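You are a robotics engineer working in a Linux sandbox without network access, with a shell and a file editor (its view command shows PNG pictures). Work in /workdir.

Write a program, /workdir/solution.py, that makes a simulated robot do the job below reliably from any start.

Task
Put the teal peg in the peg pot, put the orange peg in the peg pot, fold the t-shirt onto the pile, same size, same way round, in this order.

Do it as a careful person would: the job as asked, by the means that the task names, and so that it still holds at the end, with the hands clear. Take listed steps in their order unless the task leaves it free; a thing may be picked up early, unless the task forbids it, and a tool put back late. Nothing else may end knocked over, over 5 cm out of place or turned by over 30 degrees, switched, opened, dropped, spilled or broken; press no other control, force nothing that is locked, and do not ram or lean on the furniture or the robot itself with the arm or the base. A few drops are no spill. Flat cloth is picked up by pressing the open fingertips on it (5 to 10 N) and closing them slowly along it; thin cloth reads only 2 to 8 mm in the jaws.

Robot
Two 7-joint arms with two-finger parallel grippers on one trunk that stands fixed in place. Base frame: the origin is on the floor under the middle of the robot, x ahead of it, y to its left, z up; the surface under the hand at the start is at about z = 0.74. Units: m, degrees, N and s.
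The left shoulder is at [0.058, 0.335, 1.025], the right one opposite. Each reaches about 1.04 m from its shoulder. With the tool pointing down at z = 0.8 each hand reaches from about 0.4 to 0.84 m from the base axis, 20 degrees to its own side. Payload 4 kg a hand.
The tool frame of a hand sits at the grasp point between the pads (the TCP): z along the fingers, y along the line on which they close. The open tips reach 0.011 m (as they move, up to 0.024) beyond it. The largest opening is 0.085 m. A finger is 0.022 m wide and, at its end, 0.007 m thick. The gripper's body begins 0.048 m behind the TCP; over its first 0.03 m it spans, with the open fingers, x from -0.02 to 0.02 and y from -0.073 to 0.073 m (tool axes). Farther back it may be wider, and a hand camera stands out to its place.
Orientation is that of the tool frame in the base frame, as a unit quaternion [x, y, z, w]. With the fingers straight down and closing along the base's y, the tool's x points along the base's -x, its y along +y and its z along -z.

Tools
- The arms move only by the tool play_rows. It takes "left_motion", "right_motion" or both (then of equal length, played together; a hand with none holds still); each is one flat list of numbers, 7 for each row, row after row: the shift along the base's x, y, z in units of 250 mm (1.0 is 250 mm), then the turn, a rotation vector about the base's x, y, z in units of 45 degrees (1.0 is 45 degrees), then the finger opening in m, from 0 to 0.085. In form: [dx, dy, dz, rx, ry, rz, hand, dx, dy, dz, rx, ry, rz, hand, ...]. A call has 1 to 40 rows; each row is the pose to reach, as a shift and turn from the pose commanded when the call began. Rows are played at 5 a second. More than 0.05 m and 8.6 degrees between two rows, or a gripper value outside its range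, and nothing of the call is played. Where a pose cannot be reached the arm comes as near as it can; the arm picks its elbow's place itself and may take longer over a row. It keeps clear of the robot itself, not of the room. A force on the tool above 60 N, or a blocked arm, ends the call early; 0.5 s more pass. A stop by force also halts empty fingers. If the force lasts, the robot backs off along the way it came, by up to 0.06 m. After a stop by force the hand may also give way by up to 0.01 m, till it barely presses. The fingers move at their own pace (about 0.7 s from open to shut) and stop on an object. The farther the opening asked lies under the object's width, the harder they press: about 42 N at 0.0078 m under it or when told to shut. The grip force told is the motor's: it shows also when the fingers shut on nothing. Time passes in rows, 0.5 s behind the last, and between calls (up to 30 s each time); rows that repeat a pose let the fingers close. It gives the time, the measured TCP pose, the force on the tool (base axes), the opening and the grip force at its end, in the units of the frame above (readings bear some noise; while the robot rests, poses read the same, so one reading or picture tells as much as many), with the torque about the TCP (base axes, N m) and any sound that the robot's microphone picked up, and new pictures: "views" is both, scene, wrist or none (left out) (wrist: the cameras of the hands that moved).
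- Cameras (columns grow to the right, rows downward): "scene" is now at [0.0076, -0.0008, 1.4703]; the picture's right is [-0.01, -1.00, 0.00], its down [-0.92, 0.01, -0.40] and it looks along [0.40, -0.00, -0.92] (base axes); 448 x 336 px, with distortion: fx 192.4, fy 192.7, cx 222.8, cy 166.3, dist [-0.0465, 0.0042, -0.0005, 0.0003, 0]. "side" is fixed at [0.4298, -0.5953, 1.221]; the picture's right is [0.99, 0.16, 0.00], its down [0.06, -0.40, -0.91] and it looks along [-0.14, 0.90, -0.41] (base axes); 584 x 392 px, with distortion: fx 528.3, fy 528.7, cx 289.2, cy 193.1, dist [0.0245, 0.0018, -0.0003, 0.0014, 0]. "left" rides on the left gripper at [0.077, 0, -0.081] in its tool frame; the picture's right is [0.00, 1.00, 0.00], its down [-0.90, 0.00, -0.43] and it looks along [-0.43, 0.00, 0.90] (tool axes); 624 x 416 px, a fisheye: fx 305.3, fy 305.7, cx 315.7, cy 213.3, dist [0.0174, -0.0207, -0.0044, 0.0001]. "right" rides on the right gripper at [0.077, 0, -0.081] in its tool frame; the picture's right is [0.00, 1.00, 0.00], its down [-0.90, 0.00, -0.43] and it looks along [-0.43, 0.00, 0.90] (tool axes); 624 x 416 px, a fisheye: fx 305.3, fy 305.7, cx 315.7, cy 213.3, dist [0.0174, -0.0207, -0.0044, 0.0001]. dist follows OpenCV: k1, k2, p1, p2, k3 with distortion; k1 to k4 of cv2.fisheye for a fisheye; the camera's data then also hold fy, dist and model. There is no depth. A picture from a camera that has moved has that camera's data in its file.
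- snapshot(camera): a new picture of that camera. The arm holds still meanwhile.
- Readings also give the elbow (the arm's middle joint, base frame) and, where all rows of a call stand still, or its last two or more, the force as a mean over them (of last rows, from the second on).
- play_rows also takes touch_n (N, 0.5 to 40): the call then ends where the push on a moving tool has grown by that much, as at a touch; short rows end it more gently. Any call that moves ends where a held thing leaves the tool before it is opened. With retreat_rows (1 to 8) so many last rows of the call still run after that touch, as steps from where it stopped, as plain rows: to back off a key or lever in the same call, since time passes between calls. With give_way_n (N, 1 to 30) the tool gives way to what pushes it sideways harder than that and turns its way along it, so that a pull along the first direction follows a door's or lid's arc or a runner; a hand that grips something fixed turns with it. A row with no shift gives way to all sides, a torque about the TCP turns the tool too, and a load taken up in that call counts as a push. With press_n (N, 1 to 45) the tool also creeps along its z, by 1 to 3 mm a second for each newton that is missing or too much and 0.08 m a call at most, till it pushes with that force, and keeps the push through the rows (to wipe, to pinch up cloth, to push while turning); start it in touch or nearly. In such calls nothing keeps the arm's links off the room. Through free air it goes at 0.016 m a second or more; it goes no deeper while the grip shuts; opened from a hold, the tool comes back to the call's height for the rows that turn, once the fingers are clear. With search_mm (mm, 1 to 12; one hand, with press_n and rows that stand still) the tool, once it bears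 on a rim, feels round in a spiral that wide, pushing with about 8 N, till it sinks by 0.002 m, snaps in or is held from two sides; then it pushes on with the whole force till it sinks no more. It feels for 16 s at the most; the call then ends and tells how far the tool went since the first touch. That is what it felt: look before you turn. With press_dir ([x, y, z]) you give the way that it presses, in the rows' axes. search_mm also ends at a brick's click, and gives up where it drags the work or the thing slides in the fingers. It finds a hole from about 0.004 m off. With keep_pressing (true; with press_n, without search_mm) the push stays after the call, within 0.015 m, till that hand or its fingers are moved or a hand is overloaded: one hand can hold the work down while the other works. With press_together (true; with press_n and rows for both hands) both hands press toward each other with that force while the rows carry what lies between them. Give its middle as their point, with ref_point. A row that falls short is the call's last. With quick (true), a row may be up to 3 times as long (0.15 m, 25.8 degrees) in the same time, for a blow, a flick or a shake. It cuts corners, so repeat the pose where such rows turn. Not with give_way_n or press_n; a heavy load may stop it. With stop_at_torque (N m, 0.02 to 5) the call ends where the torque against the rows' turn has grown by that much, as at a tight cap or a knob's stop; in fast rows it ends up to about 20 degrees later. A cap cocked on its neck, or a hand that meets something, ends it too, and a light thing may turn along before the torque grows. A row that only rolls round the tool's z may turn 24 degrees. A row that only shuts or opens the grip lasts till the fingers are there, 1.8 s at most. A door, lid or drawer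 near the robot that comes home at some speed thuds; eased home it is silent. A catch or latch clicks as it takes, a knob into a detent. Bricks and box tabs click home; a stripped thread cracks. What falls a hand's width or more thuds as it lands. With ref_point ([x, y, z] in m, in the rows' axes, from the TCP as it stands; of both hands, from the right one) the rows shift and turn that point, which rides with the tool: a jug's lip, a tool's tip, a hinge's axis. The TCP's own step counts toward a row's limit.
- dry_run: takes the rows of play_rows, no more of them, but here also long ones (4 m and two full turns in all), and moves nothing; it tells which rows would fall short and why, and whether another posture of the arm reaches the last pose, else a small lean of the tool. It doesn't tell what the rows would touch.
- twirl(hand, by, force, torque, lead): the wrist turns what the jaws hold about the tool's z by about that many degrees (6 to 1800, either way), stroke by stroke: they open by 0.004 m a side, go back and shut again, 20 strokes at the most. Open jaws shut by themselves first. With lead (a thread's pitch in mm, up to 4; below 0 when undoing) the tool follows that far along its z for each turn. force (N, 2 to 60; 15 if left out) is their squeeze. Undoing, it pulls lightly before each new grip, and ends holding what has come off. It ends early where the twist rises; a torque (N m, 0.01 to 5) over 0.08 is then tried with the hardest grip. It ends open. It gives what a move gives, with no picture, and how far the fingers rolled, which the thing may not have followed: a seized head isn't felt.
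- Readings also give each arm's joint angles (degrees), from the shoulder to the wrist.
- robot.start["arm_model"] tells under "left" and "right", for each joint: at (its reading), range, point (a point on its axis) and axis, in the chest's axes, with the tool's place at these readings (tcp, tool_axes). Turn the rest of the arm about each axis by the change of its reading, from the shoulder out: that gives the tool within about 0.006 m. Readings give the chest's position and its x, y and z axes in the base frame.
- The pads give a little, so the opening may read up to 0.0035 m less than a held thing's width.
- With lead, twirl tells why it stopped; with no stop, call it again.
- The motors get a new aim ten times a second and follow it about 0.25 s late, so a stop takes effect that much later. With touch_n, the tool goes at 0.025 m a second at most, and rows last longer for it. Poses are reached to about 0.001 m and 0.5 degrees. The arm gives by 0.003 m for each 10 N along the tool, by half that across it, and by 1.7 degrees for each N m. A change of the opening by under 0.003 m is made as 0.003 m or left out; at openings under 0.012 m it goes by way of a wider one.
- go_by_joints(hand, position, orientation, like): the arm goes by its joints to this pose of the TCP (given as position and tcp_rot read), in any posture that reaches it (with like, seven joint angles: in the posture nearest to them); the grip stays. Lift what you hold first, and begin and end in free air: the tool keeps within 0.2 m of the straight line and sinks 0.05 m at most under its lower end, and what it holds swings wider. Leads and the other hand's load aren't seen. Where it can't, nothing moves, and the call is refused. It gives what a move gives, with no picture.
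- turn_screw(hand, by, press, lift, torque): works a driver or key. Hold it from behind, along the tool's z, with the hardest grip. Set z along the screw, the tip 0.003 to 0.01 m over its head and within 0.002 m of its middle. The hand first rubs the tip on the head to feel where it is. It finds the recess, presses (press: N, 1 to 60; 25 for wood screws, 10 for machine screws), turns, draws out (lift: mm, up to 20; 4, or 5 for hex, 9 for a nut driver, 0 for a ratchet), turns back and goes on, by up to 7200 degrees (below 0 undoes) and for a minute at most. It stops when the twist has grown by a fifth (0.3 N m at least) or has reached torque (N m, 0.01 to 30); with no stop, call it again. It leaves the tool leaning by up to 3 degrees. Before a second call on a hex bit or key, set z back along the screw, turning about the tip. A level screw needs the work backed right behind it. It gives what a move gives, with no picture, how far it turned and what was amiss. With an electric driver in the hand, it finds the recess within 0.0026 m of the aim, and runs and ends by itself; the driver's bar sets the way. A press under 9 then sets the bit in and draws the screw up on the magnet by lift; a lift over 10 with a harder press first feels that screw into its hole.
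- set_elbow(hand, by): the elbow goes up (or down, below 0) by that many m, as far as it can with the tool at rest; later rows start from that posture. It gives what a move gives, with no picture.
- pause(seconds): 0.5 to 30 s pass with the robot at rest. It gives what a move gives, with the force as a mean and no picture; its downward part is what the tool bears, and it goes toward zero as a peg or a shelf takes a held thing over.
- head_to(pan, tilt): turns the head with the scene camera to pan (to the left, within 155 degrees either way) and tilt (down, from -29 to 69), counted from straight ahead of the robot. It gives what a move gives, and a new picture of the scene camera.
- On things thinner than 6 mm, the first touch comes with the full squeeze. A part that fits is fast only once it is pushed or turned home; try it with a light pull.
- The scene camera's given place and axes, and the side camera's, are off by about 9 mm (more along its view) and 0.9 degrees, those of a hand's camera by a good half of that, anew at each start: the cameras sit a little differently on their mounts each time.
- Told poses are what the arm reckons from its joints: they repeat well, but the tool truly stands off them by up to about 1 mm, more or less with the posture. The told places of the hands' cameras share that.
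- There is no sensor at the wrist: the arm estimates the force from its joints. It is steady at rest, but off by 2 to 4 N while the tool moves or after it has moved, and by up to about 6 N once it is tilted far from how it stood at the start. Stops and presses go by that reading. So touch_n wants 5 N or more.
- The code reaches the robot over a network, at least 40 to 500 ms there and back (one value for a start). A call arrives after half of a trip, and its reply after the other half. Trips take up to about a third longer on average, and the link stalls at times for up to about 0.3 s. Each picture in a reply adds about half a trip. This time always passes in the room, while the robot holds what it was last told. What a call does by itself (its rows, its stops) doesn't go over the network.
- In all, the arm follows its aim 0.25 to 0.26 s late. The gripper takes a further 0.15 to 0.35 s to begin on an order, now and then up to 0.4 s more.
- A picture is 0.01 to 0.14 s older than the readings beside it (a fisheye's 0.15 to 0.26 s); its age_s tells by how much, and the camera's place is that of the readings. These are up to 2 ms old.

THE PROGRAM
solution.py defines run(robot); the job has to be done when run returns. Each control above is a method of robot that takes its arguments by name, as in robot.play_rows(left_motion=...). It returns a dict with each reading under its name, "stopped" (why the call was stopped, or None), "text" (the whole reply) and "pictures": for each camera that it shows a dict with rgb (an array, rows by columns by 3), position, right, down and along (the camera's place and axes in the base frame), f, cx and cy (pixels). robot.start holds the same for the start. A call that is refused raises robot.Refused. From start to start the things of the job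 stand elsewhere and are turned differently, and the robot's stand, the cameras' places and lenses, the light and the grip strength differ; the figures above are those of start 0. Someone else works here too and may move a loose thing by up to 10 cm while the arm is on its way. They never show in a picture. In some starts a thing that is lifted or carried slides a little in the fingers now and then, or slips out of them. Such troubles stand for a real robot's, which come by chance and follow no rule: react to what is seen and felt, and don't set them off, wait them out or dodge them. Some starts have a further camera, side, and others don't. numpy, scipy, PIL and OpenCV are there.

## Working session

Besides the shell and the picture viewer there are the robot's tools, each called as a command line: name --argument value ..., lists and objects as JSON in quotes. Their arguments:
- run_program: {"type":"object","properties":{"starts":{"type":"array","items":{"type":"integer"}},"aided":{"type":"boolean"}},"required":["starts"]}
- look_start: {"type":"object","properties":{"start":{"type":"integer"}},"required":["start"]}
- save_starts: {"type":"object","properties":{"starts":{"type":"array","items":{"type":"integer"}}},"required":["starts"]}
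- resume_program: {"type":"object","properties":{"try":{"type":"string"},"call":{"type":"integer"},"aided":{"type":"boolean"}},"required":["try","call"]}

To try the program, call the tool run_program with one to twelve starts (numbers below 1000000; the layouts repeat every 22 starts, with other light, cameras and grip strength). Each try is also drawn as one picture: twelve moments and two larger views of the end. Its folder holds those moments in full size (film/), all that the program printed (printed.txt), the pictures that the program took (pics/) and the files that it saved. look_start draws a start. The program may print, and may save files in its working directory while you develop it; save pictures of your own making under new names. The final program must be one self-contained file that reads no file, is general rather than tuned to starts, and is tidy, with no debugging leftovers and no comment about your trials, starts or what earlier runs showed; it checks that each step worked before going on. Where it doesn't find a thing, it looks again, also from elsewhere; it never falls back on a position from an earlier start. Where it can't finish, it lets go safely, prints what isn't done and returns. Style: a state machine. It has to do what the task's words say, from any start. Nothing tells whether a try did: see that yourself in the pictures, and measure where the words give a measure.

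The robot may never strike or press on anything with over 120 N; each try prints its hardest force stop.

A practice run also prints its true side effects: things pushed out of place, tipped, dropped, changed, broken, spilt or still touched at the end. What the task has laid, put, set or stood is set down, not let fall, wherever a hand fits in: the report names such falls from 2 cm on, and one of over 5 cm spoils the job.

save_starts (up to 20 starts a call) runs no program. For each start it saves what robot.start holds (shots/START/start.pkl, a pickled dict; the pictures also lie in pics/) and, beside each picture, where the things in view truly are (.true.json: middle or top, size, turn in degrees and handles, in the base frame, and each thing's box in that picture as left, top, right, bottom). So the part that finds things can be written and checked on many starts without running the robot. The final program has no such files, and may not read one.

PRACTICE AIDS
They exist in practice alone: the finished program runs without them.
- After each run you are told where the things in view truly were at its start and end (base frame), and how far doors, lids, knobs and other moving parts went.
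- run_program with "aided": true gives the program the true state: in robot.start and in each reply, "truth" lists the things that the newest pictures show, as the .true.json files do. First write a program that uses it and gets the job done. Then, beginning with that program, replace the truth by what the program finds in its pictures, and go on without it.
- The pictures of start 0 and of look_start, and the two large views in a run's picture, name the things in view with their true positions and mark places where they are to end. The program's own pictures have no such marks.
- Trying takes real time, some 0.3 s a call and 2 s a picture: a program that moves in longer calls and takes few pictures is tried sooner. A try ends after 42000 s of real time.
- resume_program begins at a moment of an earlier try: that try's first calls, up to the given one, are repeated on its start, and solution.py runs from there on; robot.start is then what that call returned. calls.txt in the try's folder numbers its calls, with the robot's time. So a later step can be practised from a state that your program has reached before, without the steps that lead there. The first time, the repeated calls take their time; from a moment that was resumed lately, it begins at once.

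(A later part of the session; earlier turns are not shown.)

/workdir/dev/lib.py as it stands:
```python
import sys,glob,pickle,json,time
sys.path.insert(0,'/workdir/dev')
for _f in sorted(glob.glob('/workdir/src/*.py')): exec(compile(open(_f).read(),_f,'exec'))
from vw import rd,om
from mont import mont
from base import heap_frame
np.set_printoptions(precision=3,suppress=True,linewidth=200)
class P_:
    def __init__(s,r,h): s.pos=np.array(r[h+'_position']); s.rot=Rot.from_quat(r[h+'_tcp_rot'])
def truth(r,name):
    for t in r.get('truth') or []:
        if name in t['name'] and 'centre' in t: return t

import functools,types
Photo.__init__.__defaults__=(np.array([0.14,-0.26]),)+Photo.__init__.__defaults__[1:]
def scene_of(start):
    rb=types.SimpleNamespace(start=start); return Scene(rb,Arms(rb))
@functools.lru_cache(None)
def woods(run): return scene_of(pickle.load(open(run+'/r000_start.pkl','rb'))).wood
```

```bash
cd /workdir; cat src/30_things.py src/40_scene.py
```

```text
# ---------------------------------------------------------------- the things on the table

PEGS = ("teal", "orange")
CLOTH = TABLE + 0.004
NEAREST_WORK = 0.31
PEG_LENGTH, PEG_WIDTH, PEG_MIDDLE = 0.076, 0.022, TABLE + 0.013
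POT_FLOOR, POT_RIM = TABLE + 0.010, TABLE + 0.046
MAT_TOP = TABLE + 0.006
PILE_SIDE, PILE_TOP = TABLE + 0.042, TABLE + 0.051
PILE_BOARD = 0.02


def find_table(photo):
    """The table's top; its frame looks from the front edge to the back."""
    patches = photo.outlines("wood", TABLE, join=3, trim=7)
    if not patches or patches[0].area < 0.25:
        return None
    hull = cv2.convexHull(patches[0].polygon)[:, 0].astype(float)
    ring = cv2.approxPolyDP(hull.astype(np.float32), 0.012, True)[:, 0].astype(float)
    sides = [(a, b) for a, b in zip(ring, np.roll(ring, -1, axis=0))
             if unit(heading(b - a) + 90) @ a > 0]
    if not sides:
        return None
    a, b = max(sides, key=lambda side: np.linalg.norm(side[1] - side[0]))
    return patches[0].box(heading(b - a) + 90)


def patches_in(photo, colour, height, region, but=None, **shaping):
    """The patches of a colour whose middles lie in one box and well clear of another."""
    return [outline for outline in photo.outlines(colour, height, **shaping)
            if region.distance(outline.centre) < 0 and (but is None or but.distance(outline.centre) > 0.03)]


def spot(photo, colour, height, region, least_area, but=None):
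    patches = patches_in(photo, colour, height, region, but)
    return patches[0] if patches and patches[0].area > least_area else None


def find_peg(photo, colour, table):
    for outline in patches_in(photo, colour, PEG_MIDDLE, table, join=7, trim=2):
        box = outline.box(outline.long_axis())
        if not outline.hidden.any() and abs(box.length - PEG_LENGTH) < 0.016 and 0.012 < box.width < 0.04:
            return box
    return None


def find_pot(photo, table, pile):
    outline = spot(photo, "red", POT_RIM, table, 0.006, pile)
    return outline.tightest_box() if outline and not outline.hidden.any() else None


def find_mat(photo, table):
    patches = patches_in(photo, "slate", MAT_TOP, table, join=3, trim=5)
    return patches[0].tightest_box() if patches and patches[0].area > 0.004 else None


def find_pile(photo, table):
    """The pile's top shirt; its frame looks toward the collar, which lies away from the print."""
    outline = spot(photo, "blue", PILE_SIDE, table, 0.02)
    if outline is None or outline.hidden.any():
        return None
    box = outline.tightest_box()
    prints = [patch for patch in photo.outlines("red", PILE_TOP) if box.distance(patch.centre) < -0.02]
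    if not prints:
        return None
    turn = 180 if box.frame.local(prints[0].centre)[0] > 0 else 0
    return Box(Frame(box.centre, wrap(box.frame.angle + turn)), box.length, box.width)


def find_shirt(photos, centre, height):
    """The outline of the yellow cloth about centre, from pictures that may each show a part of it."""
    cell, half = 0.0015, 260
    points = level_grid(centre, half * cell, 2 * half + 1, height)
    clear = np.array([photo.shows(photo.clear, points) for photo in photos])
    yellow = np.array([photo.shows(photo.mask("yellow"), points) for photo in photos]) & clear
    mask = (yellow.any(axis=0) & (yellow | ~clear).all(axis=0)).astype(np.uint8)
    mask = cv2.morphologyEx(cv2.morphologyEx(mask, cv2.MORPH_CLOSE, disc(5)), cv2.MORPH_OPEN, disc(3))
    found = trace(mask, clear.any(axis=0), lambda cells: centre + (cells - half) * cell)
    return found[0] if found and found[0].area > 0.01 else None


def farthest_corners(outline, across):
    """Where to grip the two corners that lie farthest apart, best along `across`."""
    hull = cv2.convexHull(outline.polygon, returnPoints=False)[:, 0]
    points = outline.points[hull]
    inward = ndimage.uniform_filter1d(outline.points, 81, axis=0, mode="wrap")[hull] - points
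    sharpness = np.linalg.norm(inward, axis=1)
    spans = points[:, None] - points
    score = np.linalg.norm(spans, axis=-1) + 0.15 * spans @ across + 0.7 * (sharpness[:, None] + sharpness)
    pair = np.unravel_index(score.argmax(), score.shape)
    return {hand: beside_corner(outline, hull[index], inward[index]) for hand, index in zip(HANDS, pair)}


def beside_corner(outline, index, inward):
    """A frame on the straighter edge of a corner of the cloth, a little way from it, that looks into the cloth."""
    corner = outline.points[index]
    edges = [outline.points.take(index + way * np.arange(8, 80), axis=0, mode="wrap") for way in (1, -1)]
    edge = min(edges, key=lambda edge: np.linalg.svd(edge - edge.mean(axis=0), compute_uv=False)[1])[:50]
    line = Frame(edge.mean(axis=0), heading(edge[25:].mean(axis=0) - edge[:25].mean(axis=0)))
    return Frame(line.point(line.local(corner)[0] + 0.023, 0), line.angle + 90 * np.sign(line.left @ inward))


class Spread:
    """Cloth that lies spread out, measured in a frame that looks along it from its near end."""

    def __init__(self, outline, frame):
        self.outline = outline
        self.frame = Frame(frame.point(frame.local(outline.points)[:, 0].min(), 0), frame.angle)
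        self.local = self.frame.local(outline.points)
        self.length, self.span = np.ptp(self.local, axis=0)

    def extreme(self, way, ahead=(-1, 1), left=(-1, 1)):
        """The point (ahead, left) that lies farthest along `way` within those bounds."""
        inside = ((self.local >= [ahead[0], left[0]]) & (self.local <= [ahead[1], left[1]])).all(axis=1)
        return self.local[np.where(inside, self.local @ way, self.local @ way - 10).argmax()]

    def side(self, sign, ahead):
        """How far out the left (+1) or right (-1) edge lies at that distance from the near end."""
        return sign * self.extreme([0, sign], ahead=(ahead - 0.003, ahead + 0.003))[1]

    def end(self, sign, left):
        """Where the far (+1) or near (-1) end lies at that distance from the middle line."""
        return self.extreme([sign, 0], left=(left - 0.003, left + 0.003))[0]

    def centred(self, first, last):
        """Measured anew from the line midway between its sides, taken over that share of its length."""
        spread = self
        for _ in range(2):
            ahead = np.linspace(first, last, 15) * spread.length
            middle = [(spread.side(1, a) - spread.side(-1, a)) / 2 for a in ahead]
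            slope = np.clip(stats.siegelslopes(middle, ahead)[0], -0.15, 0.15)
            offset = np.median(middle - slope * ahead)
            frame = Frame(spread.frame.point(0, offset), spread.frame.angle + math.degrees(math.atan(slope)))
            spread = Spread(self.outline, frame)
        return spread

    @cached_property
    def collar(self):
        """How far to the left the collar lies, or None if its two corners don't stand out from the near end."""
        lefts = np.arange(-0.13, 0.13, 0.002)
        ends = [self.end(-1, left) for left in lefts]
        probes = np.array([-0.023, -0.004, 0, 0.004, 0.021])

        def standing_out(middle, half):
            corners = []
            for sign in (1, -1):
                inside, *corner, outside = np.interp(middle + sign * (half + probes), lefts, ends)
                corners.append((inside + outside) / 2 - min(corner))
            return (min(corners) + np.mean(corners)) / 2

        score, middle = max((standing_out(middle, half), middle)
                            for middle in np.arange(-0.04, 0.04, 0.001) for half in (0.045, 0.051, 0.057, 0.063))
        return middle if score > 0.0063 else None

    @property
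    def neck(self):
        return self.collar or 0.0

    def shoulders_out(self):
        """Whether both shoulders slope away from the neck no more than they are cut to."""
        return all(self.end(-1, self.neck + left) < 0.08 for left in (0.115, -0.115))

    def shoulder(self, sign, distance):
        """The frame that looks into the cloth from the left (+1) or right (-1) shoulder, that far from the neck."""
        neck = np.array([self.end(-1, self.neck), self.neck])
        spokes = self.local - neck
        spoke = spokes[(abs(np.linalg.norm(spokes, axis=1) - distance) + (sign * spokes[:, 1] < 0)).argmin()]
        return Frame(self.frame.point(*neck + spoke), self.frame.angle + heading(spoke) - sign * 83)

    def through_neck(self):
        """Measured anew from the line that runs from the collar through the middle of the body."""
        neck, belly = self.frame.point(0, self.neck), self.frame.point(0.8 * self.length, 0)
        return Spread(self.outline, Frame(neck, self.frame.angle + wrap(heading(belly - neck) - self.frame.angle)))

    def flank(self, sign, ahead, turn):
        """The frame on the left (+1) or right (-1) edge, that far from the near end and turned that far inward."""
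        return Frame(self.frame.point(ahead, sign * self.side(sign, ahead)), self.frame.angle - sign * turn)

    def edge(self, sign, through, skew=0):
        """The frame that looks in from the left (+1) or right (-1) edge, along a line through a point."""
        turned = Spread(self.outline, Frame(through, self.frame.angle + skew))
        ahead = turned.frame.local(through)[0]
        return Frame(turned.frame.point(ahead, sign * turned.side(sign, ahead)), turned.frame.angle - 90 * sign)

    def width(self, first, last):
        ahead = np.linspace(first, last, 15) * self.length
        return np.median([self.side(1, a) + self.side(-1, a) for a in ahead])


# ---------------------------------------------------------------- looking about

CAMERA = np.array([0.077, 0.0, -0.081])
CLEAR_SIGHT = np.array([-math.sin(math.radians(10)), 0.0, math.cos(math.radians(10))])


class Scene:
    """Looks for the things with the head and the hands, and keeps where they were last seen."""

    def __init__(self, robot, arms):
        self.robot, self.arms = robot, arms
        under_hands = (arms.pose["left"].pos + arms.pose["right"].pos)[:2] / 2
        table = level_grid(under_hands + 0.15 * unit(heading(under_hands)), 0.28, 45, TABLE)
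        self.wood = {camera: Photo(robot.start["pictures"][camera]).wood_tint(table)
                     for camera in ("scene", *HANDS)}
        self.offset = both(lambda hand: np.zeros(3))
        self.clarity = both(lambda hand: 0.15)
        self.table = self.pot = self.mat = self.pile = None
        self.roughly = {}
        self.photos = []

    def photo(self, hand):
        """The hand's newest picture; its fingertips serve to correct the camera's place."""
        picture, pose = self.arms.reading["pictures"][hand], self.arms.measured(hand)
        opening = min(self.arms.width(hand), OPEN)
        if opening > 0.035 and self.clarity[hand] < 0.3:
            offset, clarity = mount_offset(picture, pose, opening)
            if clarity > self.clarity[hand]:
                self.offset[hand], self.clarity[hand] = offset, clarity
        fingertips = pose.pos + pose.rot.apply([FINGER_WIDTH / 2, 0, tip_reach(opening)])
        return Photo(picture, self.wood[hand], self.offset[hand], fingertips)

    def viewpoint(self, hand, point, distance, yaw=None, grip=OPEN):
        """The pose whose camera has point in the middle of what the fingers leave clear."""
        yaw = self.arms.easy_yaw(hand, point) if yaw is None else yaw
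        return self.arms.reaching(hand, point, yaw, grip, carried=CAMERA + distance * CLEAR_SIGHT)

    def look(self, poses):
        """Rises to these poses and gives their pictures."""
        arms = self.arms
        if not arms.move(arms.rising(poses, 0.92), poses, poses, views="wrist") and not arms.reading["pictures"]:
            arms.move({hand: arms.pose[hand] for hand in poses}, views="wrist")
        self.photos = [self.photo(hand) for hand in poses]
        return self.photos

    def head_photo(self, pan, tilt):
        return Photo(self.robot.head_to(pan=pan, tilt=tilt)["pictures"]["scene"], self.wood["scene"])

    def overview(self):
        """With the arms at rest, notes roughly where everything is."""
        self.arms.rest(*HANDS)
        self.table = self.table or find_table(Photo(self.robot.start["pictures"]["scene"], self.wood["scene"]))
        for pan in (heading(self.table.centre) if self.table else 0, 0, 40, -40):
            photo = self.head_photo(pan, 52)
            table = find_table(photo)
            if table:
                break
        else:
            raise Stuck("no table is in sight")
        self.table = table
        pile = spot(photo, "blue", PILE_SIDE, table, 0.01)
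        beside = pile and pile.tightest_box()
        found = {"pile": pile, "pot": spot(photo, "red", POT_RIM, table, 0.004, beside),
                 "mat": find_mat(photo, table), "shirt": spot(photo, "yellow", TABLE + 0.02, table, 0.01),
                 "teal": spot(photo, "teal", PEG_MIDDLE, table, 0.0001, beside),
                 "orange": spot(photo, "orange", PEG_MIDDLE, table, 0.0001, beside)}
        self.roughly.update({name: outline.centre for name, outline in found.items() if outline})

    def search(self, name, height, distance, find, hand=None, grip=OPEN):
        """Looks closely where a thing was last seen; failing that, with the head and by the other things."""
        for attempt in range(3):
            if attempt:
                self.overview()
            names = [name, "pot", "mat", "shirt"] if attempt or name not in self.roughly else [name]
            for place in [self.roughly[other] for other in dict.fromkeys(names) if other in self.roughly]:
                thing = self.close_in(hand or self.arms.nearest(place), name, at(place, height), distance, find, grip)
                if thing:
                    return thing
        raise Stuck(f"the {name} can't be found")

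    def close_in(self, hand, name, point, distance, find, grip=OPEN):
        """Finds a thing about point, if need be from higher up, and measures it from straight above."""
        self.arms.make_way_for(hand)
        farther = 0.0
        for _ in range(4):
            photo, = self.look({hand: self.viewpoint(hand, point, distance + farther, grip=grip)})
            thing = find(photo)
            if thing:
                self.roughly[name] = thing.centre
                if not farther and np.linalg.norm(thing.centre - point[:2]) < 0.3 * distance:
                    break
                point, farther = at(thing.centre, point[2]), 0.0
            elif farther:
                break
            else:
                farther = 0.14
        return thing

    def peg(self, colour, hand):
        return self.search(colour, PEG_MIDDLE, 0.24, lambda photo: find_peg(photo, colour, self.table), hand)

    def look_at_pot(self, hand=None, grip=OPEN):
        self.pot = self.search("pot", POT_RIM, 0.26, lambda photo: find_pot(photo, self.table, self.pile), hand, grip)

    def pegs_in_pot(self):
        """Where the pegs that are in the pot lie, by their colours."""
        self.look_at_pot()
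        found = {colour: spot(self.photos[0], colour, POT_FLOOR + 0.008, self.pot, 0.0002) for colour in PEGS}
        return {colour: outline.centre for colour, outline in found.items() if outline}

    def look_at_mat(self):
        """The mat under the pot is no obstacle, but a step that spoils a pinch."""
        place = self.roughly.get("mat", self.pot.centre)
        self.mat = self.close_in(self.arms.nearest(place), "mat", at(place, MAT_TOP), 0.36,
                                 lambda photo: find_mat(photo, self.table)) or self.pot

    def look_at_pile(self):
        self.pile = self.search("pile", PILE_TOP, 0.36, lambda photo: find_pile(photo, self.table))

    def heap(self):
        def find(photo):
            outline = find_shirt([photo], photo.ground([[photo.data["cx"], photo.data["cy"] * 0.6]], TABLE)[0], CLOTH)
            return outline if outline and not outline.hidden.any() else None
        return self.search("shirt", CLOTH, 0.36, find)

    def spread(self, frame, length):
        """The shirt that lies about `length` long in that frame; each hand looks at its own side of it."""
        for farther in (0.0, 0.06, 0.06):
            centre = frame.point(length / 2, 0)
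            photos = self.look(both(lambda hand: self.viewpoint(
                hand, at(frame.point(length / 2, SIDE[hand] * 0.135), CLOTH), 0.36 + farther,
                frame.angle + 180 + 90 * SIDE[hand])))
            outline = find_shirt(photos, centre, CLOTH) or self.heap()
            self.roughly["shirt"] = outline.centre
            if not outline.hidden.any():
                break
            frame = Frame(frame.origin + outline.centre - centre, frame.angle)
        return Spread(outline, frame)

    def print_shows(self, outline):
        """Whether the newest pictures show the print, which is on the shirt's front, within that outline."""
        return any(patch.area > 0.0001 and outline.holds(patch.centre)
                   for photo in self.photos for patch in photo.outlines("blue", CLOTH, trim=3))

    def on_pile(self):
        """The outline of the folded shirt, seen from above the pile."""
        hand = self.arms.nearest(self.pile.centre)
        self.arms.make_way_for(hand)
        photos = self.look({hand: self.viewpoint(hand, at(self.pile.centre, PILE_TOP), 0.38)})
        return find_shirt(photos, self.pile.centre, PILE_TOP + 0.012)

    def level(self, point):
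        """The height of what cloth lies on at point."""
        for box, top in ((self.pile, PILE_TOP), (self.mat, MAT_TOP)):
            if box and box.distance(point) < 0:
                return top
        return TABLE

    def lane(self, room):
        """The frame, looking away from the robot, that best leaves room for discs (ahead, left, radius)."""
        room = np.array([(ahead, share * left, radius)
                         for ahead, left, radius in room for share in np.linspace(-1, 1, 6)])
        ahead, left = np.meshgrid(np.arange(0.03, 0.3, 0.01) - self.table.length / 2, np.arange(-0.4, 0.4, 0.005))
        origins = self.table.frame.point(ahead.ravel(), left.ravel())
        lanes = []
        for turn in range(-15, 16, 3):
            angle = self.table.frame.angle + turn
            points = origins[:, None] + Frame(np.zeros(2), angle).point(room[:, 0], room[:, 1])
            gap = np.minimum(self.pot.distance(points), self.pile.distance(points) - PILE_BOARD) - room[:, 2]
            reach = np.max([np.linalg.norm(points - self.arms.shoulder[hand][:2], axis=-1) for hand in HANDS], axis=0)
            cost = (400 * np.maximum(0.03 - gap, 0).max(axis=1) ** 2
                    + 2.0 * np.maximum(0.02 - self.mat.distance(points), 0).max(axis=1)
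                    + 10 * np.maximum(self.table.distance(points) + 0.02, 0).max(axis=1)
                    + 10 * np.maximum(NEAREST_WORK - origins[:, 0], 0)
                    + reach.max(axis=1) + 0.006 * abs(turn))
            lanes.append((cost.min(), Frame(origins[cost.argmin()], angle)))
        return min(lanes, key=lambda lane: lane[0])[1]
```

```bash
cd /workdir; cat src/00_head.py src/10_motion.py; ls dev; ls runs | tail -30
```

```text
"""Puts the teal and the orange peg into the peg pot, then folds the t-shirt onto the pile.

The job is a state machine (see Job). Each state looks, acts, checks what came of it and
names the state to go on with. Lengths are in m and angles in degrees, in the base frame.
"""
import math
from collections import Counter
from contextlib import suppress
from dataclasses import dataclass, replace
from functools import cached_property, partial
from itertools import product

import cv2
import numpy as np
from scipy import ndimage, stats
from scipy.spatial.transform import Rotation as Rot


class Stuck(Exception):
    """The job can't go on; the text tells why."""


class Slipped(Exception):
    """A hand missed the cloth or lost it."""


# ---------------------------------------------------------------- motion

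HANDS = ("left", "right")
SIDE = {"left": 1.0, "right": -1.0}
OTHER = {"left": "right", "right": "left"}
UPPER_ARM, FOREARM, HAND_LENGTH = 0.4207, 0.3144, 0.3095
WRIST_REACH, WRIST_ROLL = 0.712, 135
FINGER_WIDTH, FINGER_THICKNESS = 0.022, 0.007
OPEN = 0.085
UP = np.array([0.0, 0.0, 1.0])
UPRIGHT = np.zeros(2)


def unit(degrees):
    return np.array([math.cos(math.radians(degrees)), math.sin(math.radians(degrees))])


def heading(v):
    return math.degrees(math.atan2(v[1], v[0]))


def wrap(angle, period=360.0):
    return (angle + period / 2) % period - period / 2


def at(xy, z):
    return np.array([xy[0], xy[1], z], float)


def both(make):
    return {hand: make(hand) for hand in HANDS}


def tip_reach(opening):
    """How far the fingertips stand out beyond the TCP; the fingers swing on links."""
    return math.sqrt(0.0575 ** 2 - (opening / 2 - 0.0055) ** 2) - 0.033


TIPS = UP * tip_reach(0.0)


@dataclass(frozen=True, eq=False)
class Pose:
    """A tool pose. The fingers point down, then lean by |lean| degrees toward `lean`.

    yaw turns the tool about the vertical: the camera sits toward yaw + 180 degrees
    and the jaws close along yaw + 90 degrees. It is not wrapped, as the wrist isn't endless.
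    """
    pos: np.ndarray
    yaw: float
    lean: np.ndarray
    grip: float

    @classmethod
    def bringing(cls, carried, point, yaw, lean, grip):
        """The pose that brings `carried`, a point of the tool frame, to `point`."""
        pose = cls(np.array(point, float), yaw, np.array(lean, float), grip)
        return pose.moved(-pose.rot.apply(carried))

    @property
    def rot(self):
        tilt = Rot.from_rotvec([self.lean[1], -self.lean[0], 0.0], degrees=True)
        return tilt * Rot.from_euler("z", self.yaw, degrees=True) * Rot.from_quat([0, 1, 0, 0])

    @property
    def fingers(self):
        return self.rot.apply(UP)

    @property
    def tips(self):
        return self.pos + self.rot.apply(TIPS)

    def but(self, **changes):
        return replace(self, **changes)

    def moved(self, shift):
        return replace(self, pos=self.pos + shift)

    def toward(self, other, t):
        return Pose(self.pos + (other.pos - self.pos) * t, self.yaw + (other.yaw - self.yaw) * t,
                    self.lean + (other.lean - self.lean) * t, self.grip + (other.grip - self.grip) * t)


class Arms:
    """Moves the hands through poses and keeps track of what they were told."""

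    REST = np.array([0.35, 0.52, 1.06])
    REST_JOINTS = [-32.0, 6.0, 0.0, 98.0, 0.0, 76.0, 0.0]

    def __init__(self, robot):
        self.robot = robot
        self.reading = robot.start
        chest = np.array(robot.start["chest position"])
        self.shoulder = both(lambda hand: chest + robot.start["arm_model"][hand]["point"][1])
        self.pose = both(self.guessed)
        self.pose = both(self.measured)

    def joints(self, hand):
        return self.reading[hand + "_joint angles"]

    def width(self, hand):
        return self.reading[hand + "_gripper_width"]

    def push(self, hand):
        """How hard the hand bears down."""
        return self.reading[hand + "_wrist_force"][2]

    def is_shut(self, hand):
        return self.pose[hand].grip == 0

    def guessed(self, hand):
        """A first pose, whose yaw tells by the wrist's joint which way round the wrist is wound."""
        pos = np.array(self.reading[hand + "_position"])
        return Pose(pos, self.easy_yaw(hand, pos) - SIDE[hand] * self.joints(hand)[6], UPRIGHT, OPEN)

    def measured(self, hand):
        rot = Rot.from_quat(self.reading[hand + "_tcp_rot"])
        fingers = rot.apply(UP)
        lean = unit(heading(fingers)) * math.degrees(math.acos(np.clip(-fingers[2], -1, 1)))
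        upright = Rot.from_rotvec([-lean[1], lean[0], 0.0], degrees=True) * rot
        told = self.pose[hand]
        yaw = told.yaw + wrap(heading(upright.apply([-1, 0, 0])) - told.yaw)
        return Pose(np.array(self.reading[hand + "_position"]), yaw, lean, told.grip)

    def nearest(self, point):
        return min(HANDS, key=lambda hand: np.linalg.norm(point[:2] - self.shoulder[hand][:2]))

    def bearing(self, hand, point):
        return heading(np.asarray(point)[:2] - self.shoulder[hand][:2])

    def easy_yaw(self, hand, point):
        """The yaw that has the wrist in the middle of its roll."""
        return 180 + self.bearing(hand, point)

    def yaw_closing(self, hand, point, closing, like=None):
        """A yaw within the wrist's roll whose jaws close along that heading, as near to `like` as can be."""
        easy = self.easy_yaw(hand, point)
        nearest = easy + wrap(closing - 90 - easy, 180)
        yaws = [yaw for yaw in (nearest, nearest - 180, nearest + 180) if abs(yaw - easy) <= WRIST_ROLL]
        return min(yaws, key=lambda yaw: abs(yaw - (easy if like is None else like)))

    def reaches(self, hand, pose):
        """Whether the wrist is within the arm's span and need not bend past its stop."""
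        wrist = pose.pos - HAND_LENGTH * pose.fingers - self.shoulder[hand]
        span = np.linalg.norm(wrist)
        if not 0.28 < span <= WRIST_REACH:
            return False
        crook = math.acos((FOREARM ** 2 + span ** 2 - UPPER_ARM ** 2) / (2 * FOREARM * span))
        slope = math.asin(wrist[2] / span) - crook
        forearm = at(unit(heading(wrist)) * math.cos(slope), math.sin(slope))
        return forearm @ pose.fingers > math.cos(math.radians(100))

    def reaching(self, hand, point, yaw, grip, lean=UPRIGHT, carried=TIPS):
        """The pose with the fingertips at point, leaning along the arm as far as the reach asks."""
        out, easy = unit(self.bearing(hand, point)), self.easy_yaw(hand, point)
        yaw = np.clip(yaw, easy - WRIST_ROLL, easy + WRIST_ROLL)
        for extra in sorted(range(-30, 80, 2), key=abs):
            pose = Pose.bringing(carried, point, yaw, lean + out * extra, grip)
            if self.reaches(hand, pose):
                return pose
        raise Stuck(f"the {hand} hand can't reach {np.round(point, 2)}")

    def raised(self, height, poses):
        """These poses, that much higher."""
        return {hand: self.reaching(hand, pose.tips + UP * height, pose.yaw, pose.grip, pose.lean)
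                for hand, pose in poses.items()}

    def rising(self, hands, level):
        """The way straight up from where these hands are, toward that level."""
        return {hand: self.raised(np.clip(level - self.pose[hand].pos[2], 0, 0.12), {hand: self.pose[hand]})[hand]
                for hand in hands}

    def standing(self, hand, point, yaw, opening, lean=UPRIGHT):
        """The pose with both open fingertips on the level of point.

        It leans across the jaws only, and turns from yaw where the reach asks for more than that.
        """
        slack = self.easy_yaw(hand, point) - yaw
        for turn in range(0, WRIST_ROLL + 1, 5):
            turned = yaw + np.clip(slack, -turn, turn)
            for tilt in sorted(range(-46 - turn // 4, 35, 2), key=lambda tilt: abs(tilt - lean @ unit(turned))):
                corner = UP * FINGER_WIDTH / 2 * abs(math.sin(math.radians(tilt)))
                pose = Pose.bringing(UP * tip_reach(opening), point + corner, turned, unit(turned) * tilt, opening)
                if self.reaches(hand, pose):
                    return pose
        raise Stuck(f"the {hand} hand can't reach {np.round(point, 2)}")

    def resting(self, hand):
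        pos = self.REST * [1, SIDE[hand], 1]
        return Pose(pos, self.easy_yaw(hand, pos), UPRIGHT, 0.0 if self.is_shut(hand) else OPEN)

    def rest(self, *hands):
        """Draws hands up and aside, and brings their arms into the posture with the elbow up."""
        for hand in hands:
            if self.wound_up(hand) and self.pose[hand].pos[2] > 0.95:
                self.unwind(hand)
        self.move(self.rising(hands, 1.0), {hand: self.resting(hand) for hand in hands})
        for hand in hands:
            if self.wound_up(hand):
                self.unwind(hand)

    def make_way_for(self, hand):
        if np.linalg.norm(self.pose[OTHER[hand]].pos - self.resting(OTHER[hand]).pos) > 0.02:
            self.rest(OTHER[hand])

    def wound_up(self, hand):
        """Whether the upper arm or the wrist has rolled far from its middle."""
        return abs(self.joints(hand)[2]) > 45 or abs(self.joints(hand)[6]) > 125

    def unwind(self, hand):
        pose = self.resting(hand)
        try:
            self.reading = self.robot.go_by_joints(hand=hand, position=pose.pos.tolist(),
                                                   orientation=pose.rot.as_quat().tolist(), like=self.REST_JOINTS)
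        except self.robot.Refused:
            return
        self.pose[hand] = pose.but(grip=self.pose[hand].grip)
        self.pose[hand] = self.measured(hand)

    def move(self, *stations, step=0.045, views=None, **options):
        """Goes through stations ({hand: Pose}, optionally with "step") and tells whether it got to the last."""
        hands = [hand for hand in HANDS if any(hand in station for station in stations)]
        now = {hand: self.pose[hand] for hand in hands}
        path = []
        for station in stations:
            goal = {hand: station.get(hand, now[hand]) for hand in hands}
            count = max(self.rows_between(now[hand], goal[hand], station.get("step", step)) for hand in hands)
            path += [{hand: now[hand].toward(goal[hand], k / count) for hand in hands} for k in range(1, count + 1)]
            now = goal
        for first in range(0, len(path), 40):
            if views and first + 40 >= len(path):
                options["views"] = views
            if not self.play(path[first:first + 40], dict(options)):
                return False
        return True

    @staticmethod
    def rows_between(a, b, step):
        turn = math.hypot(np.linalg.norm(b.lean - a.lean), b.yaw - a.yaw) + np.linalg.norm(b.lean - a.lean) * 0.4
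        return max(1, math.ceil(np.linalg.norm(b.pos - a.pos) / step), math.ceil(turn / 8.2))

    def play(self, path, options):
        for hand in path[0]:
            origin, rows = self.pose[hand], []
            back = origin.rot.inv()
            for station in path:
                pose = station[hand]
                rows += [*((pose.pos - origin.pos) / 0.25), *((pose.rot * back).as_rotvec(degrees=True) / 45),
                         min(max(pose.grip, 0.0), OPEN)]
            options[hand + "_motion"] = [round(float(value), 6) for value in rows]
        self.reading = self.robot.play_rows(**options)
        self.pose.update(path[-1])
        arrived = not self.reading["stopped"] and "out of reach" not in self.reading["text"] and all(
            np.linalg.norm(pose.pos - self.reading[hand + "_position"]) < 0.015 for hand, pose in path[-1].items())
        if not arrived:
            for hand in path[-1]:
                self.pose[hand] = self.measured(hand)
        return arrived
across.py
allpics.py
base.py
big.py
bites.py
build.sh
cache.py
cal.py
collect.py
comp.py
cross.py
dbg.py
e1.py
e2.py
e3.py
ed.py
ends.py
ev.py
exp.py
fake.py
fake2.py
fake3.py
fakeres.py
fin.py
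final.py
flat.py
flat2.py
folds.py
folds2.py
foot.py
hmap.py
kin.py
lib.py
looks.py
mont.py
neck.py
neck3.py
nudge.py
pins.py
plan.py
prepost.py
ready.py
scoops.py
shear.py
shrink.py
sides.py
sleeves.py
strips.py
tables.py
tables2.py
tints.py
v1.py
v2.py
v3.py
var.py
vw.py
xgrip.py
023_start359
023_start362
023_start363
023_start364
023_start367
023_start368
023_start372
023_start373
024_start212
024_start213
024_start214
024_start215
024_start216
024_start217
024_start218
024_start219
024_start220
024_start221
024_start222
024_start223
025_start224
025_start225
025_start226
025_start227
025_start228
025_start229
025_start230
025_start231
025_start232
025_start233
```

```bash
cd /workdir; cat dev/ev.py dev/collect.py dev/shear.py dev/prepost.py dev/big.py dev/strips.py dev/build.sh
```

```text
# evaluation from pics/ alone: ev.py BATCH [starts] cols [stages]
import sys,os; sys.path.insert(0,'/workdir/dev')
from lib import *
MOUNT=np.array([[0,1,0],[-.9028,0,-.4301],[-.4301,0,.9028]])
def pic(f):
    d=json.load(open(f[:-4]+'.json')); d['rgb']=cv2.imread(f)[...,::-1].copy(); return d
def pose_of(d):
    A=np.array([d['right'],d['down'],d['along']]); R=Rot.from_matrix(A.T@MOUNT); return types.SimpleNamespace(rot=R,pos=np.array(d['position'])-R.apply(CAMERA))
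class Run:
    def __init__(s,b,n):
        s.dir=f'/workdir/runs/{b}_start{n}'; s.looks={}
        for f in sorted(glob.glob(s.dir+'/pics/*.png')):
            k,c=os.path.basename(f)[:-4].split('_')
            if c in HANDS: s.looks.setdefault(int(k),{})[c]=f
        P={h:pic(s.looks[0][h]) for h in HANDS}; u=np.mean([pose_of(P[h]).pos for h in HANDS],0)[:2]; g=level_grid(u+.15*unit(heading(u)),.28,45,TABLE)
        s.wood={h:Photo(P[h]).wood_tint(g) for h in HANDS}; s.off={}
        for h in HANDS:
            c=[]
            for k in [k for k in s.looks if k and h in s.looks[k]][:4]:
                d=pic(s.looks[k][h]); c.append(mount_offset(d,pose_of(d),.085))
                if c[-1][1]>.3: break
            s.off[h]=max(c,key=lambda t:t[1])[0]
    def photos(s,k):
        out=[]
        for h,f in s.looks[k].items():
            d=pic(f); p=pose_of(d); out.append(Photo(d,s.wood[h],s.off[h],p.pos+p.rot.apply([.011,0,tip_reach(.085)])))
        return out
def view(phs,fr,z,half,res):
    a,l=np.meshgrid(np.arange(half,-half,-res),np.arange(half,-half,-res),indexing='ij'); P3=np.dstack([fr.point(a,l),np.full_like(a,z)])
    im=np.zeros(a.shape+(3,),np.uint8); best=np.full(a.shape,9.)
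    for ph in phs:
        uv=ph.project(P3).astype(np.float32); I=cv2.remap(np.ascontiguousarray(ph.data['rgb'][...,::-1]),uv[...,0],uv[...,1],cv2.INTER_CUBIC)
        d=np.linalg.norm(P3[...,:2]-ph.position[:2],axis=-1)+3*~ph.shows(ph.clear,P3); k=d<best; im[k]=I[k]; best[k]=d[k]
    return im,lambda q:np.round(np.stack([half-np.asarray(q)[...,1],half-np.asarray(q)[...,0]],-1)/res).astype(np.int32)
ANY=Box(Frame(np.zeros(2),0),9,9); mm=lambda v:np.round(np.array(v)*1000).astype(int).tolist()
if __name__=='__main__':
  ims=[];lab=[]; mode=sys.argv[4] if len(sys.argv)>4 else 'end'
  for n in eval(sys.argv[2]):
    R=Run(sys.argv[1],n); two=[k for k in R.looks if k and len(R.looks[k])==2]
    if mode!='end':
        for k in (two if mode=='all' else [two[i] for i in eval(mode)]):
            phs=R.photos(k); c=np.mean([p.ground([[p.data['cx'],p.data['cy']*.6]],TABLE)[0] for p in phs],0); o=find_shirt(phs,c,CLOTH); c=o.centre if o else c
            ims.append(view(phs,Frame(c,0),.746,.28,.00175)[0]); lab.append(f'{n} {k}')
        continue
    pile=None; ends=[]
    for k in [k for k in R.looks if k>two[-1] and 'right' in R.looks[k]]:
        phs=R.photos(k); o=pile and find_shirt(phs,pile.centre,PILE_TOP+.012)
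        if o and pile.distance(o.centre)<0: ends.append((k,phs,o))
        else: pile=find_pile(phs[0],ANY) or pile
    if not ends: print(n,'not on the pile'); continue
    for k,phs,o in ends:
        b=o.box(pile.frame.angle); L=pile.frame.local(o.points); lo,hi=L.min(0),L.max(0); h=np.array([pile.length,pile.width])/2
        print(n,'looks',len(two),'pile',mm(2*h),'size',mm([b.length,b.width]),'overhang back/collar',mm([-lo[0]-h[0],hi[0]-h[0]]),'right/left',mm([-lo[1]-h[1],hi[1]-h[1]]),'fill',round(o.area/b.length/b.width,2))
    im,px=view(phs,pile.frame,.803,.16,.001); cv2.polylines(im,[px(np.array([[1,1],[1,-1],[-1,-1],[-1,1]])*h)],True,(255,0,0),1); ims.append(im); lab.append(f'{n}')
  cv2.imwrite('/workdir/tmp/a.png',mont(ims,int(sys.argv[3]),lab))
# caches the outlines of all two-handed looks: tmp/outl.pkl {(batch,start):[(k,points,handframe angle)]}
import sys,os; sys.path.insert(0,'/workdir/dev')
from ev import *
from multiprocessing import Pool
F='/workdir/tmp/outl.pkl'
def one(key):
    R=Run(*key); out=[]
    for k in [k for k in R.looks if k and len(R.looks[k])==2]:
        phs=R.photos(k); g=[p.ground([p.project(pose_of(p.data).pos+pose_of(p.data).rot.apply(CAMERA+.36*CLEAR_SIGHT))],CLOTH)[0] for p in phs]
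        o=find_shirt(phs,np.mean(g,0),CLOTH)
        if o: out.append((k,o.points,heading(g[0]-g[1])-90,np.mean(g,0)))
    return key,out
if __name__=='__main__':
    D=pickle.load(open(F,'rb')) if os.path.exists(F) else {}
    keys=[(b,int(d.split('start')[-1])) for b in sys.argv[1].split(',') for d in sorted(glob.glob(f'/workdir/runs/{b}_start*'))]
    with Pool(2) as p: D.update(dict(p.map(one,[k for k in keys if k not in D])))
    pickle.dump(D,open(F,'wb'))
# shape of the packet before the transfer and of the shirt on the pile
import sys,os; sys.path.insert(0,'/workdir/dev')
from flat import *
from multiprocessing import Pool
def shape(s):
    a=np.linspace(.12,.75,15)*s.length
    l=np.array([s.side(1,x) for x in a]); r=np.array([s.side(-1,x) for x in a]); mid=np.median((l-r)/2)
    ang=lambda y,x:math.degrees(math.atan(stats.siegelslopes(y,x)[0]))
    w=np.linspace(-.06,.06,15)+mid
    c=[s.extreme([1,0],left=(mid+lo,mid+hi))[0] for lo,hi in ((.02,.09),(-.09,-.02))]
    sh=[s.end(1,mid+k) for k in (.068,-.068)]
    return [ang(l,a),ang(-r,a),-ang([s.end(-1,x) for x in w],w),(c[1]-c[0])*1e3,(sh[1]-sh[0])*1e3,s.length*1e3,s.span*1e3,np.median(l+r)*1e3]
def one(key):
    R=Run(*key); two=[k for k in R.looks if k and len(R.looks[k])==2]; pile=None; ends=[]
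    for k in [k for k in R.looks if k>two[-1] and 'right' in R.looks[k]]:
        phs=R.photos(k); o=pile and find_shirt(phs,pile.centre,PILE_TOP+.012)
        if o and pile.distance(o.centre)<0: ends.append(o)
        else: pile=find_pile(phs[0],ANY) or pile
    return key,(pile,ends) if ends else None
if __name__=='__main__':
    F='/workdir/tmp/ends2.pkl'; E=pickle.load(open(F,'rb')) if os.path.exists(F) else {}
    keys=[k for k in D if k[0] in sys.argv[1] and k not in E]
    with Pool(2) as p: E.update({k:v and ((v[0].centre,v[0].frame.angle,v[0].length,v[0].width),[o.points for o in v[1]]) for k,v in p.map(one,keys)})
    pickle.dump(E,open(F,'wb')); rows=[]
    for key in D:
        if key[0] not in sys.argv[1] or not E.get(key): continue
        (c,a,L,W),pts=E[key]; pf=Frame(c,a); o=Outline(pts[0],np.zeros(len(pts[0]))); pk=sp(D[key][-1]).centred(.15,.8)
        log=f'/workdir/runs/{key[0]}_start{key[1]}/log.txt'; sk=sf=np.nan
        if os.path.exists(log):
            m=[l.split() for l in open(log) if 'SHORT' in l]
            if m and len(m[-1])>2: sf,sk=float(m[-1][1]),float(m[-1][2])
        s=Spread(o,pf); q=pf.local(o.points); mid=np.median([(s.side(1,x)-s.side(-1,x))/2 for x in np.linspace(.12,.75,15)*s.length])
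        rows.append((sk,sf,key,shape(pk),shape(s),[(-q[:,0].min()-L/2)*1e3,(q[:,0].max()-L/2)*1e3,(-q[:,1].min()-W/2)*1e3,(q[:,1].max()-W/2)*1e3,mid*1e3],wrap(a-pk.frame.angle)))
    f=lambda v:' '.join(f'{x:4.0f}' for x in v)
    print('skew short | before: left right fold dcollar dshoulder L span W | after | overhang back collar right left, mid | turn')
    for sk,sf,key,b,a,o,t in sorted(rows,key=lambda r:(np.nan_to_num(r[0],nan=99),np.nan_to_num(r[1]))): print(f'{key[0][1:]}/{key[1]:3d} {sk:3.0f} {sf*1e3:3.0f} |',f(b),'|',f(a),'|',f(o),f'| {t:.0f}')
    pickle.dump(rows,open('/workdir/tmp/shear.pkl','wb'))
import sys; sys.path.insert(0,'/workdir/dev')
from ev import *
top=[];bot=[];lab=[]
for b,n in eval(sys.argv[1]):
    R=Run(b,n); two=[k for k in R.looks if k and len(R.looks[k])==2]; phs=R.photos(two[-1])
    g=[p.ground([p.project(pose_of(p.data).pos+pose_of(p.data).rot.apply(CAMERA+.36*CLEAR_SIGHT))],CLOTH)[0] for p in phs]
    s=Spread(find_shirt(phs,np.mean(g,0),CLOTH),Frame(np.mean(g,0),heading(g[0]-g[1])-90)).centred(.15,.8); fr=Frame(s.frame.point(.11,0),s.frame.angle)
    row=[view([p],fr,.765,.16,.001)[0] for p in phs]; pile=None
    for k in [k for k in R.looks if k>two[-1] and 'right' in R.looks[k]]:
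        phs=R.photos(k); o=pile and find_shirt(phs,pile.centre,PILE_TOP+.012)
        if o and pile.distance(o.centre)<0: row.append(view(phs,pile.frame,.803,.16,.001)[0]); break
        pile=find_pile(phs[0],ANY) or pile
    top+=row; lab+=[f'{n} L',f'{n} R',f'{n} pile']
cv2.imwrite('/workdir/tmp/a.png',mont(top,6,lab))
import sys; sys.path.insert(0,'/workdir/dev')
from ev import *
ims=[];lab=[]
for b,n,idx in eval(sys.argv[1]):
    R=Run(b,n); two=[k for k in R.looks if k and len(R.looks[k])==2]; fr=None
    for i in idx:
        phs=R.photos(two[i])
        if fr is None:
            c=np.mean([p.ground([[p.data['cx'],p.data['cy']*.6]],TABLE)[0] for p in phs],0); fr=Frame(find_shirt(phs,c,CLOTH).centre,0)
        ims.append(view(phs[::-1][:1] if len(sys.argv)>3 else phs,fr,.746,.26,.001)[0]); lab.append(f'{n} {two[i]}')
cv2.imwrite('/workdir/tmp/a.png',mont(ims,int(sys.argv[2]),lab))
# fold lines of the strip and size of the packet, from the outline cache
import sys,os; sys.path.insert(0,'/workdir/dev')
from flat import *
A=[.06,.1,.16,.22,.3,.4]
for key,L in D.items():
    if key[0] not in sys.argv[1]: continue
    S=[sp(e) for e in L]
    pk=[i for i,s in enumerate(S) if i and s.length<.3 and s.span<.27]
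    if not pk: continue
    i=pk[0]; flat=S[i-3].centred(.52,.92); f=flat.through_neck().frame
    one,two=(Spread(S[k].outline,f) for k in (i-2,i-1)); p=S[i].centred(.15,.8); b=S[i].outline.tightest_box()
    print(f'{key[0][1:]}/{key[1]}','sl',mm([flat.local[:,1].max(),-flat.local[:,1].min()]),'L1',mm([one.side(1,a) for a in A]),'L2',mm([two.side(1,a) for a in A]),'R',mm([two.side(-1,a) for a in A]),'W',mm([two.side(1,a)+two.side(-1,a) for a in A]),'pk',mm([p.length,p.span,p.width(.15,.8),b.width]))
cd /workdir; cat src/*.py dev/foot.py dev/var.py > solution.py
```

```bash
cd /workdir; python dev/ev.py 025 "range(224,234)" 4
```

```text
224 looks 6 pile [216, 180] size [223, 174] overhang back/collar [6, 1] right/left [1, -7] fill 0.87
225 looks 6 pile [217, 179] size [219, 189] overhang back/collar [0, 1] right/left [1, 9] fill 0.88
226 looks 7 pile [217, 178] size [229, 175] overhang back/collar [13, -2] right/left [-6, 2] fill 0.84
227 looks 6 pile [216, 180] size [218, 183] overhang back/collar [-7, 9] right/left [2, 1] fill 0.81
228 looks 6 pile [217, 180] size [218, 182] overhang back/collar [-3, 4] right/left [3, -1] fill 0.87
229 looks 6 pile [216, 180] size [234, 183] overhang back/collar [3, 14] right/left [10, -8] fill 0.85
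230 looks 7 pile [219, 182] size [233, 187] overhang back/collar [0, 15] right/left [14, -9] fill 0.83
231 looks 6 pile [217, 179] size [215, 172] overhang back/collar [12, -14] right/left [-22, 15] fill 0.88
231 looks 6 pile [217, 179] size [211, 179] overhang back/collar [9, -15] right/left [-3, 4] fill 0.87
232 looks 6 pile [219, 179] size [231, 204] overhang back/collar [5, 7] right/left [20, 5] fill 0.85
233 looks 6 pile [217, 180] size [217, 176] overhang back/collar [-8, 8] right/left [-7, 3] fill 0.9
```

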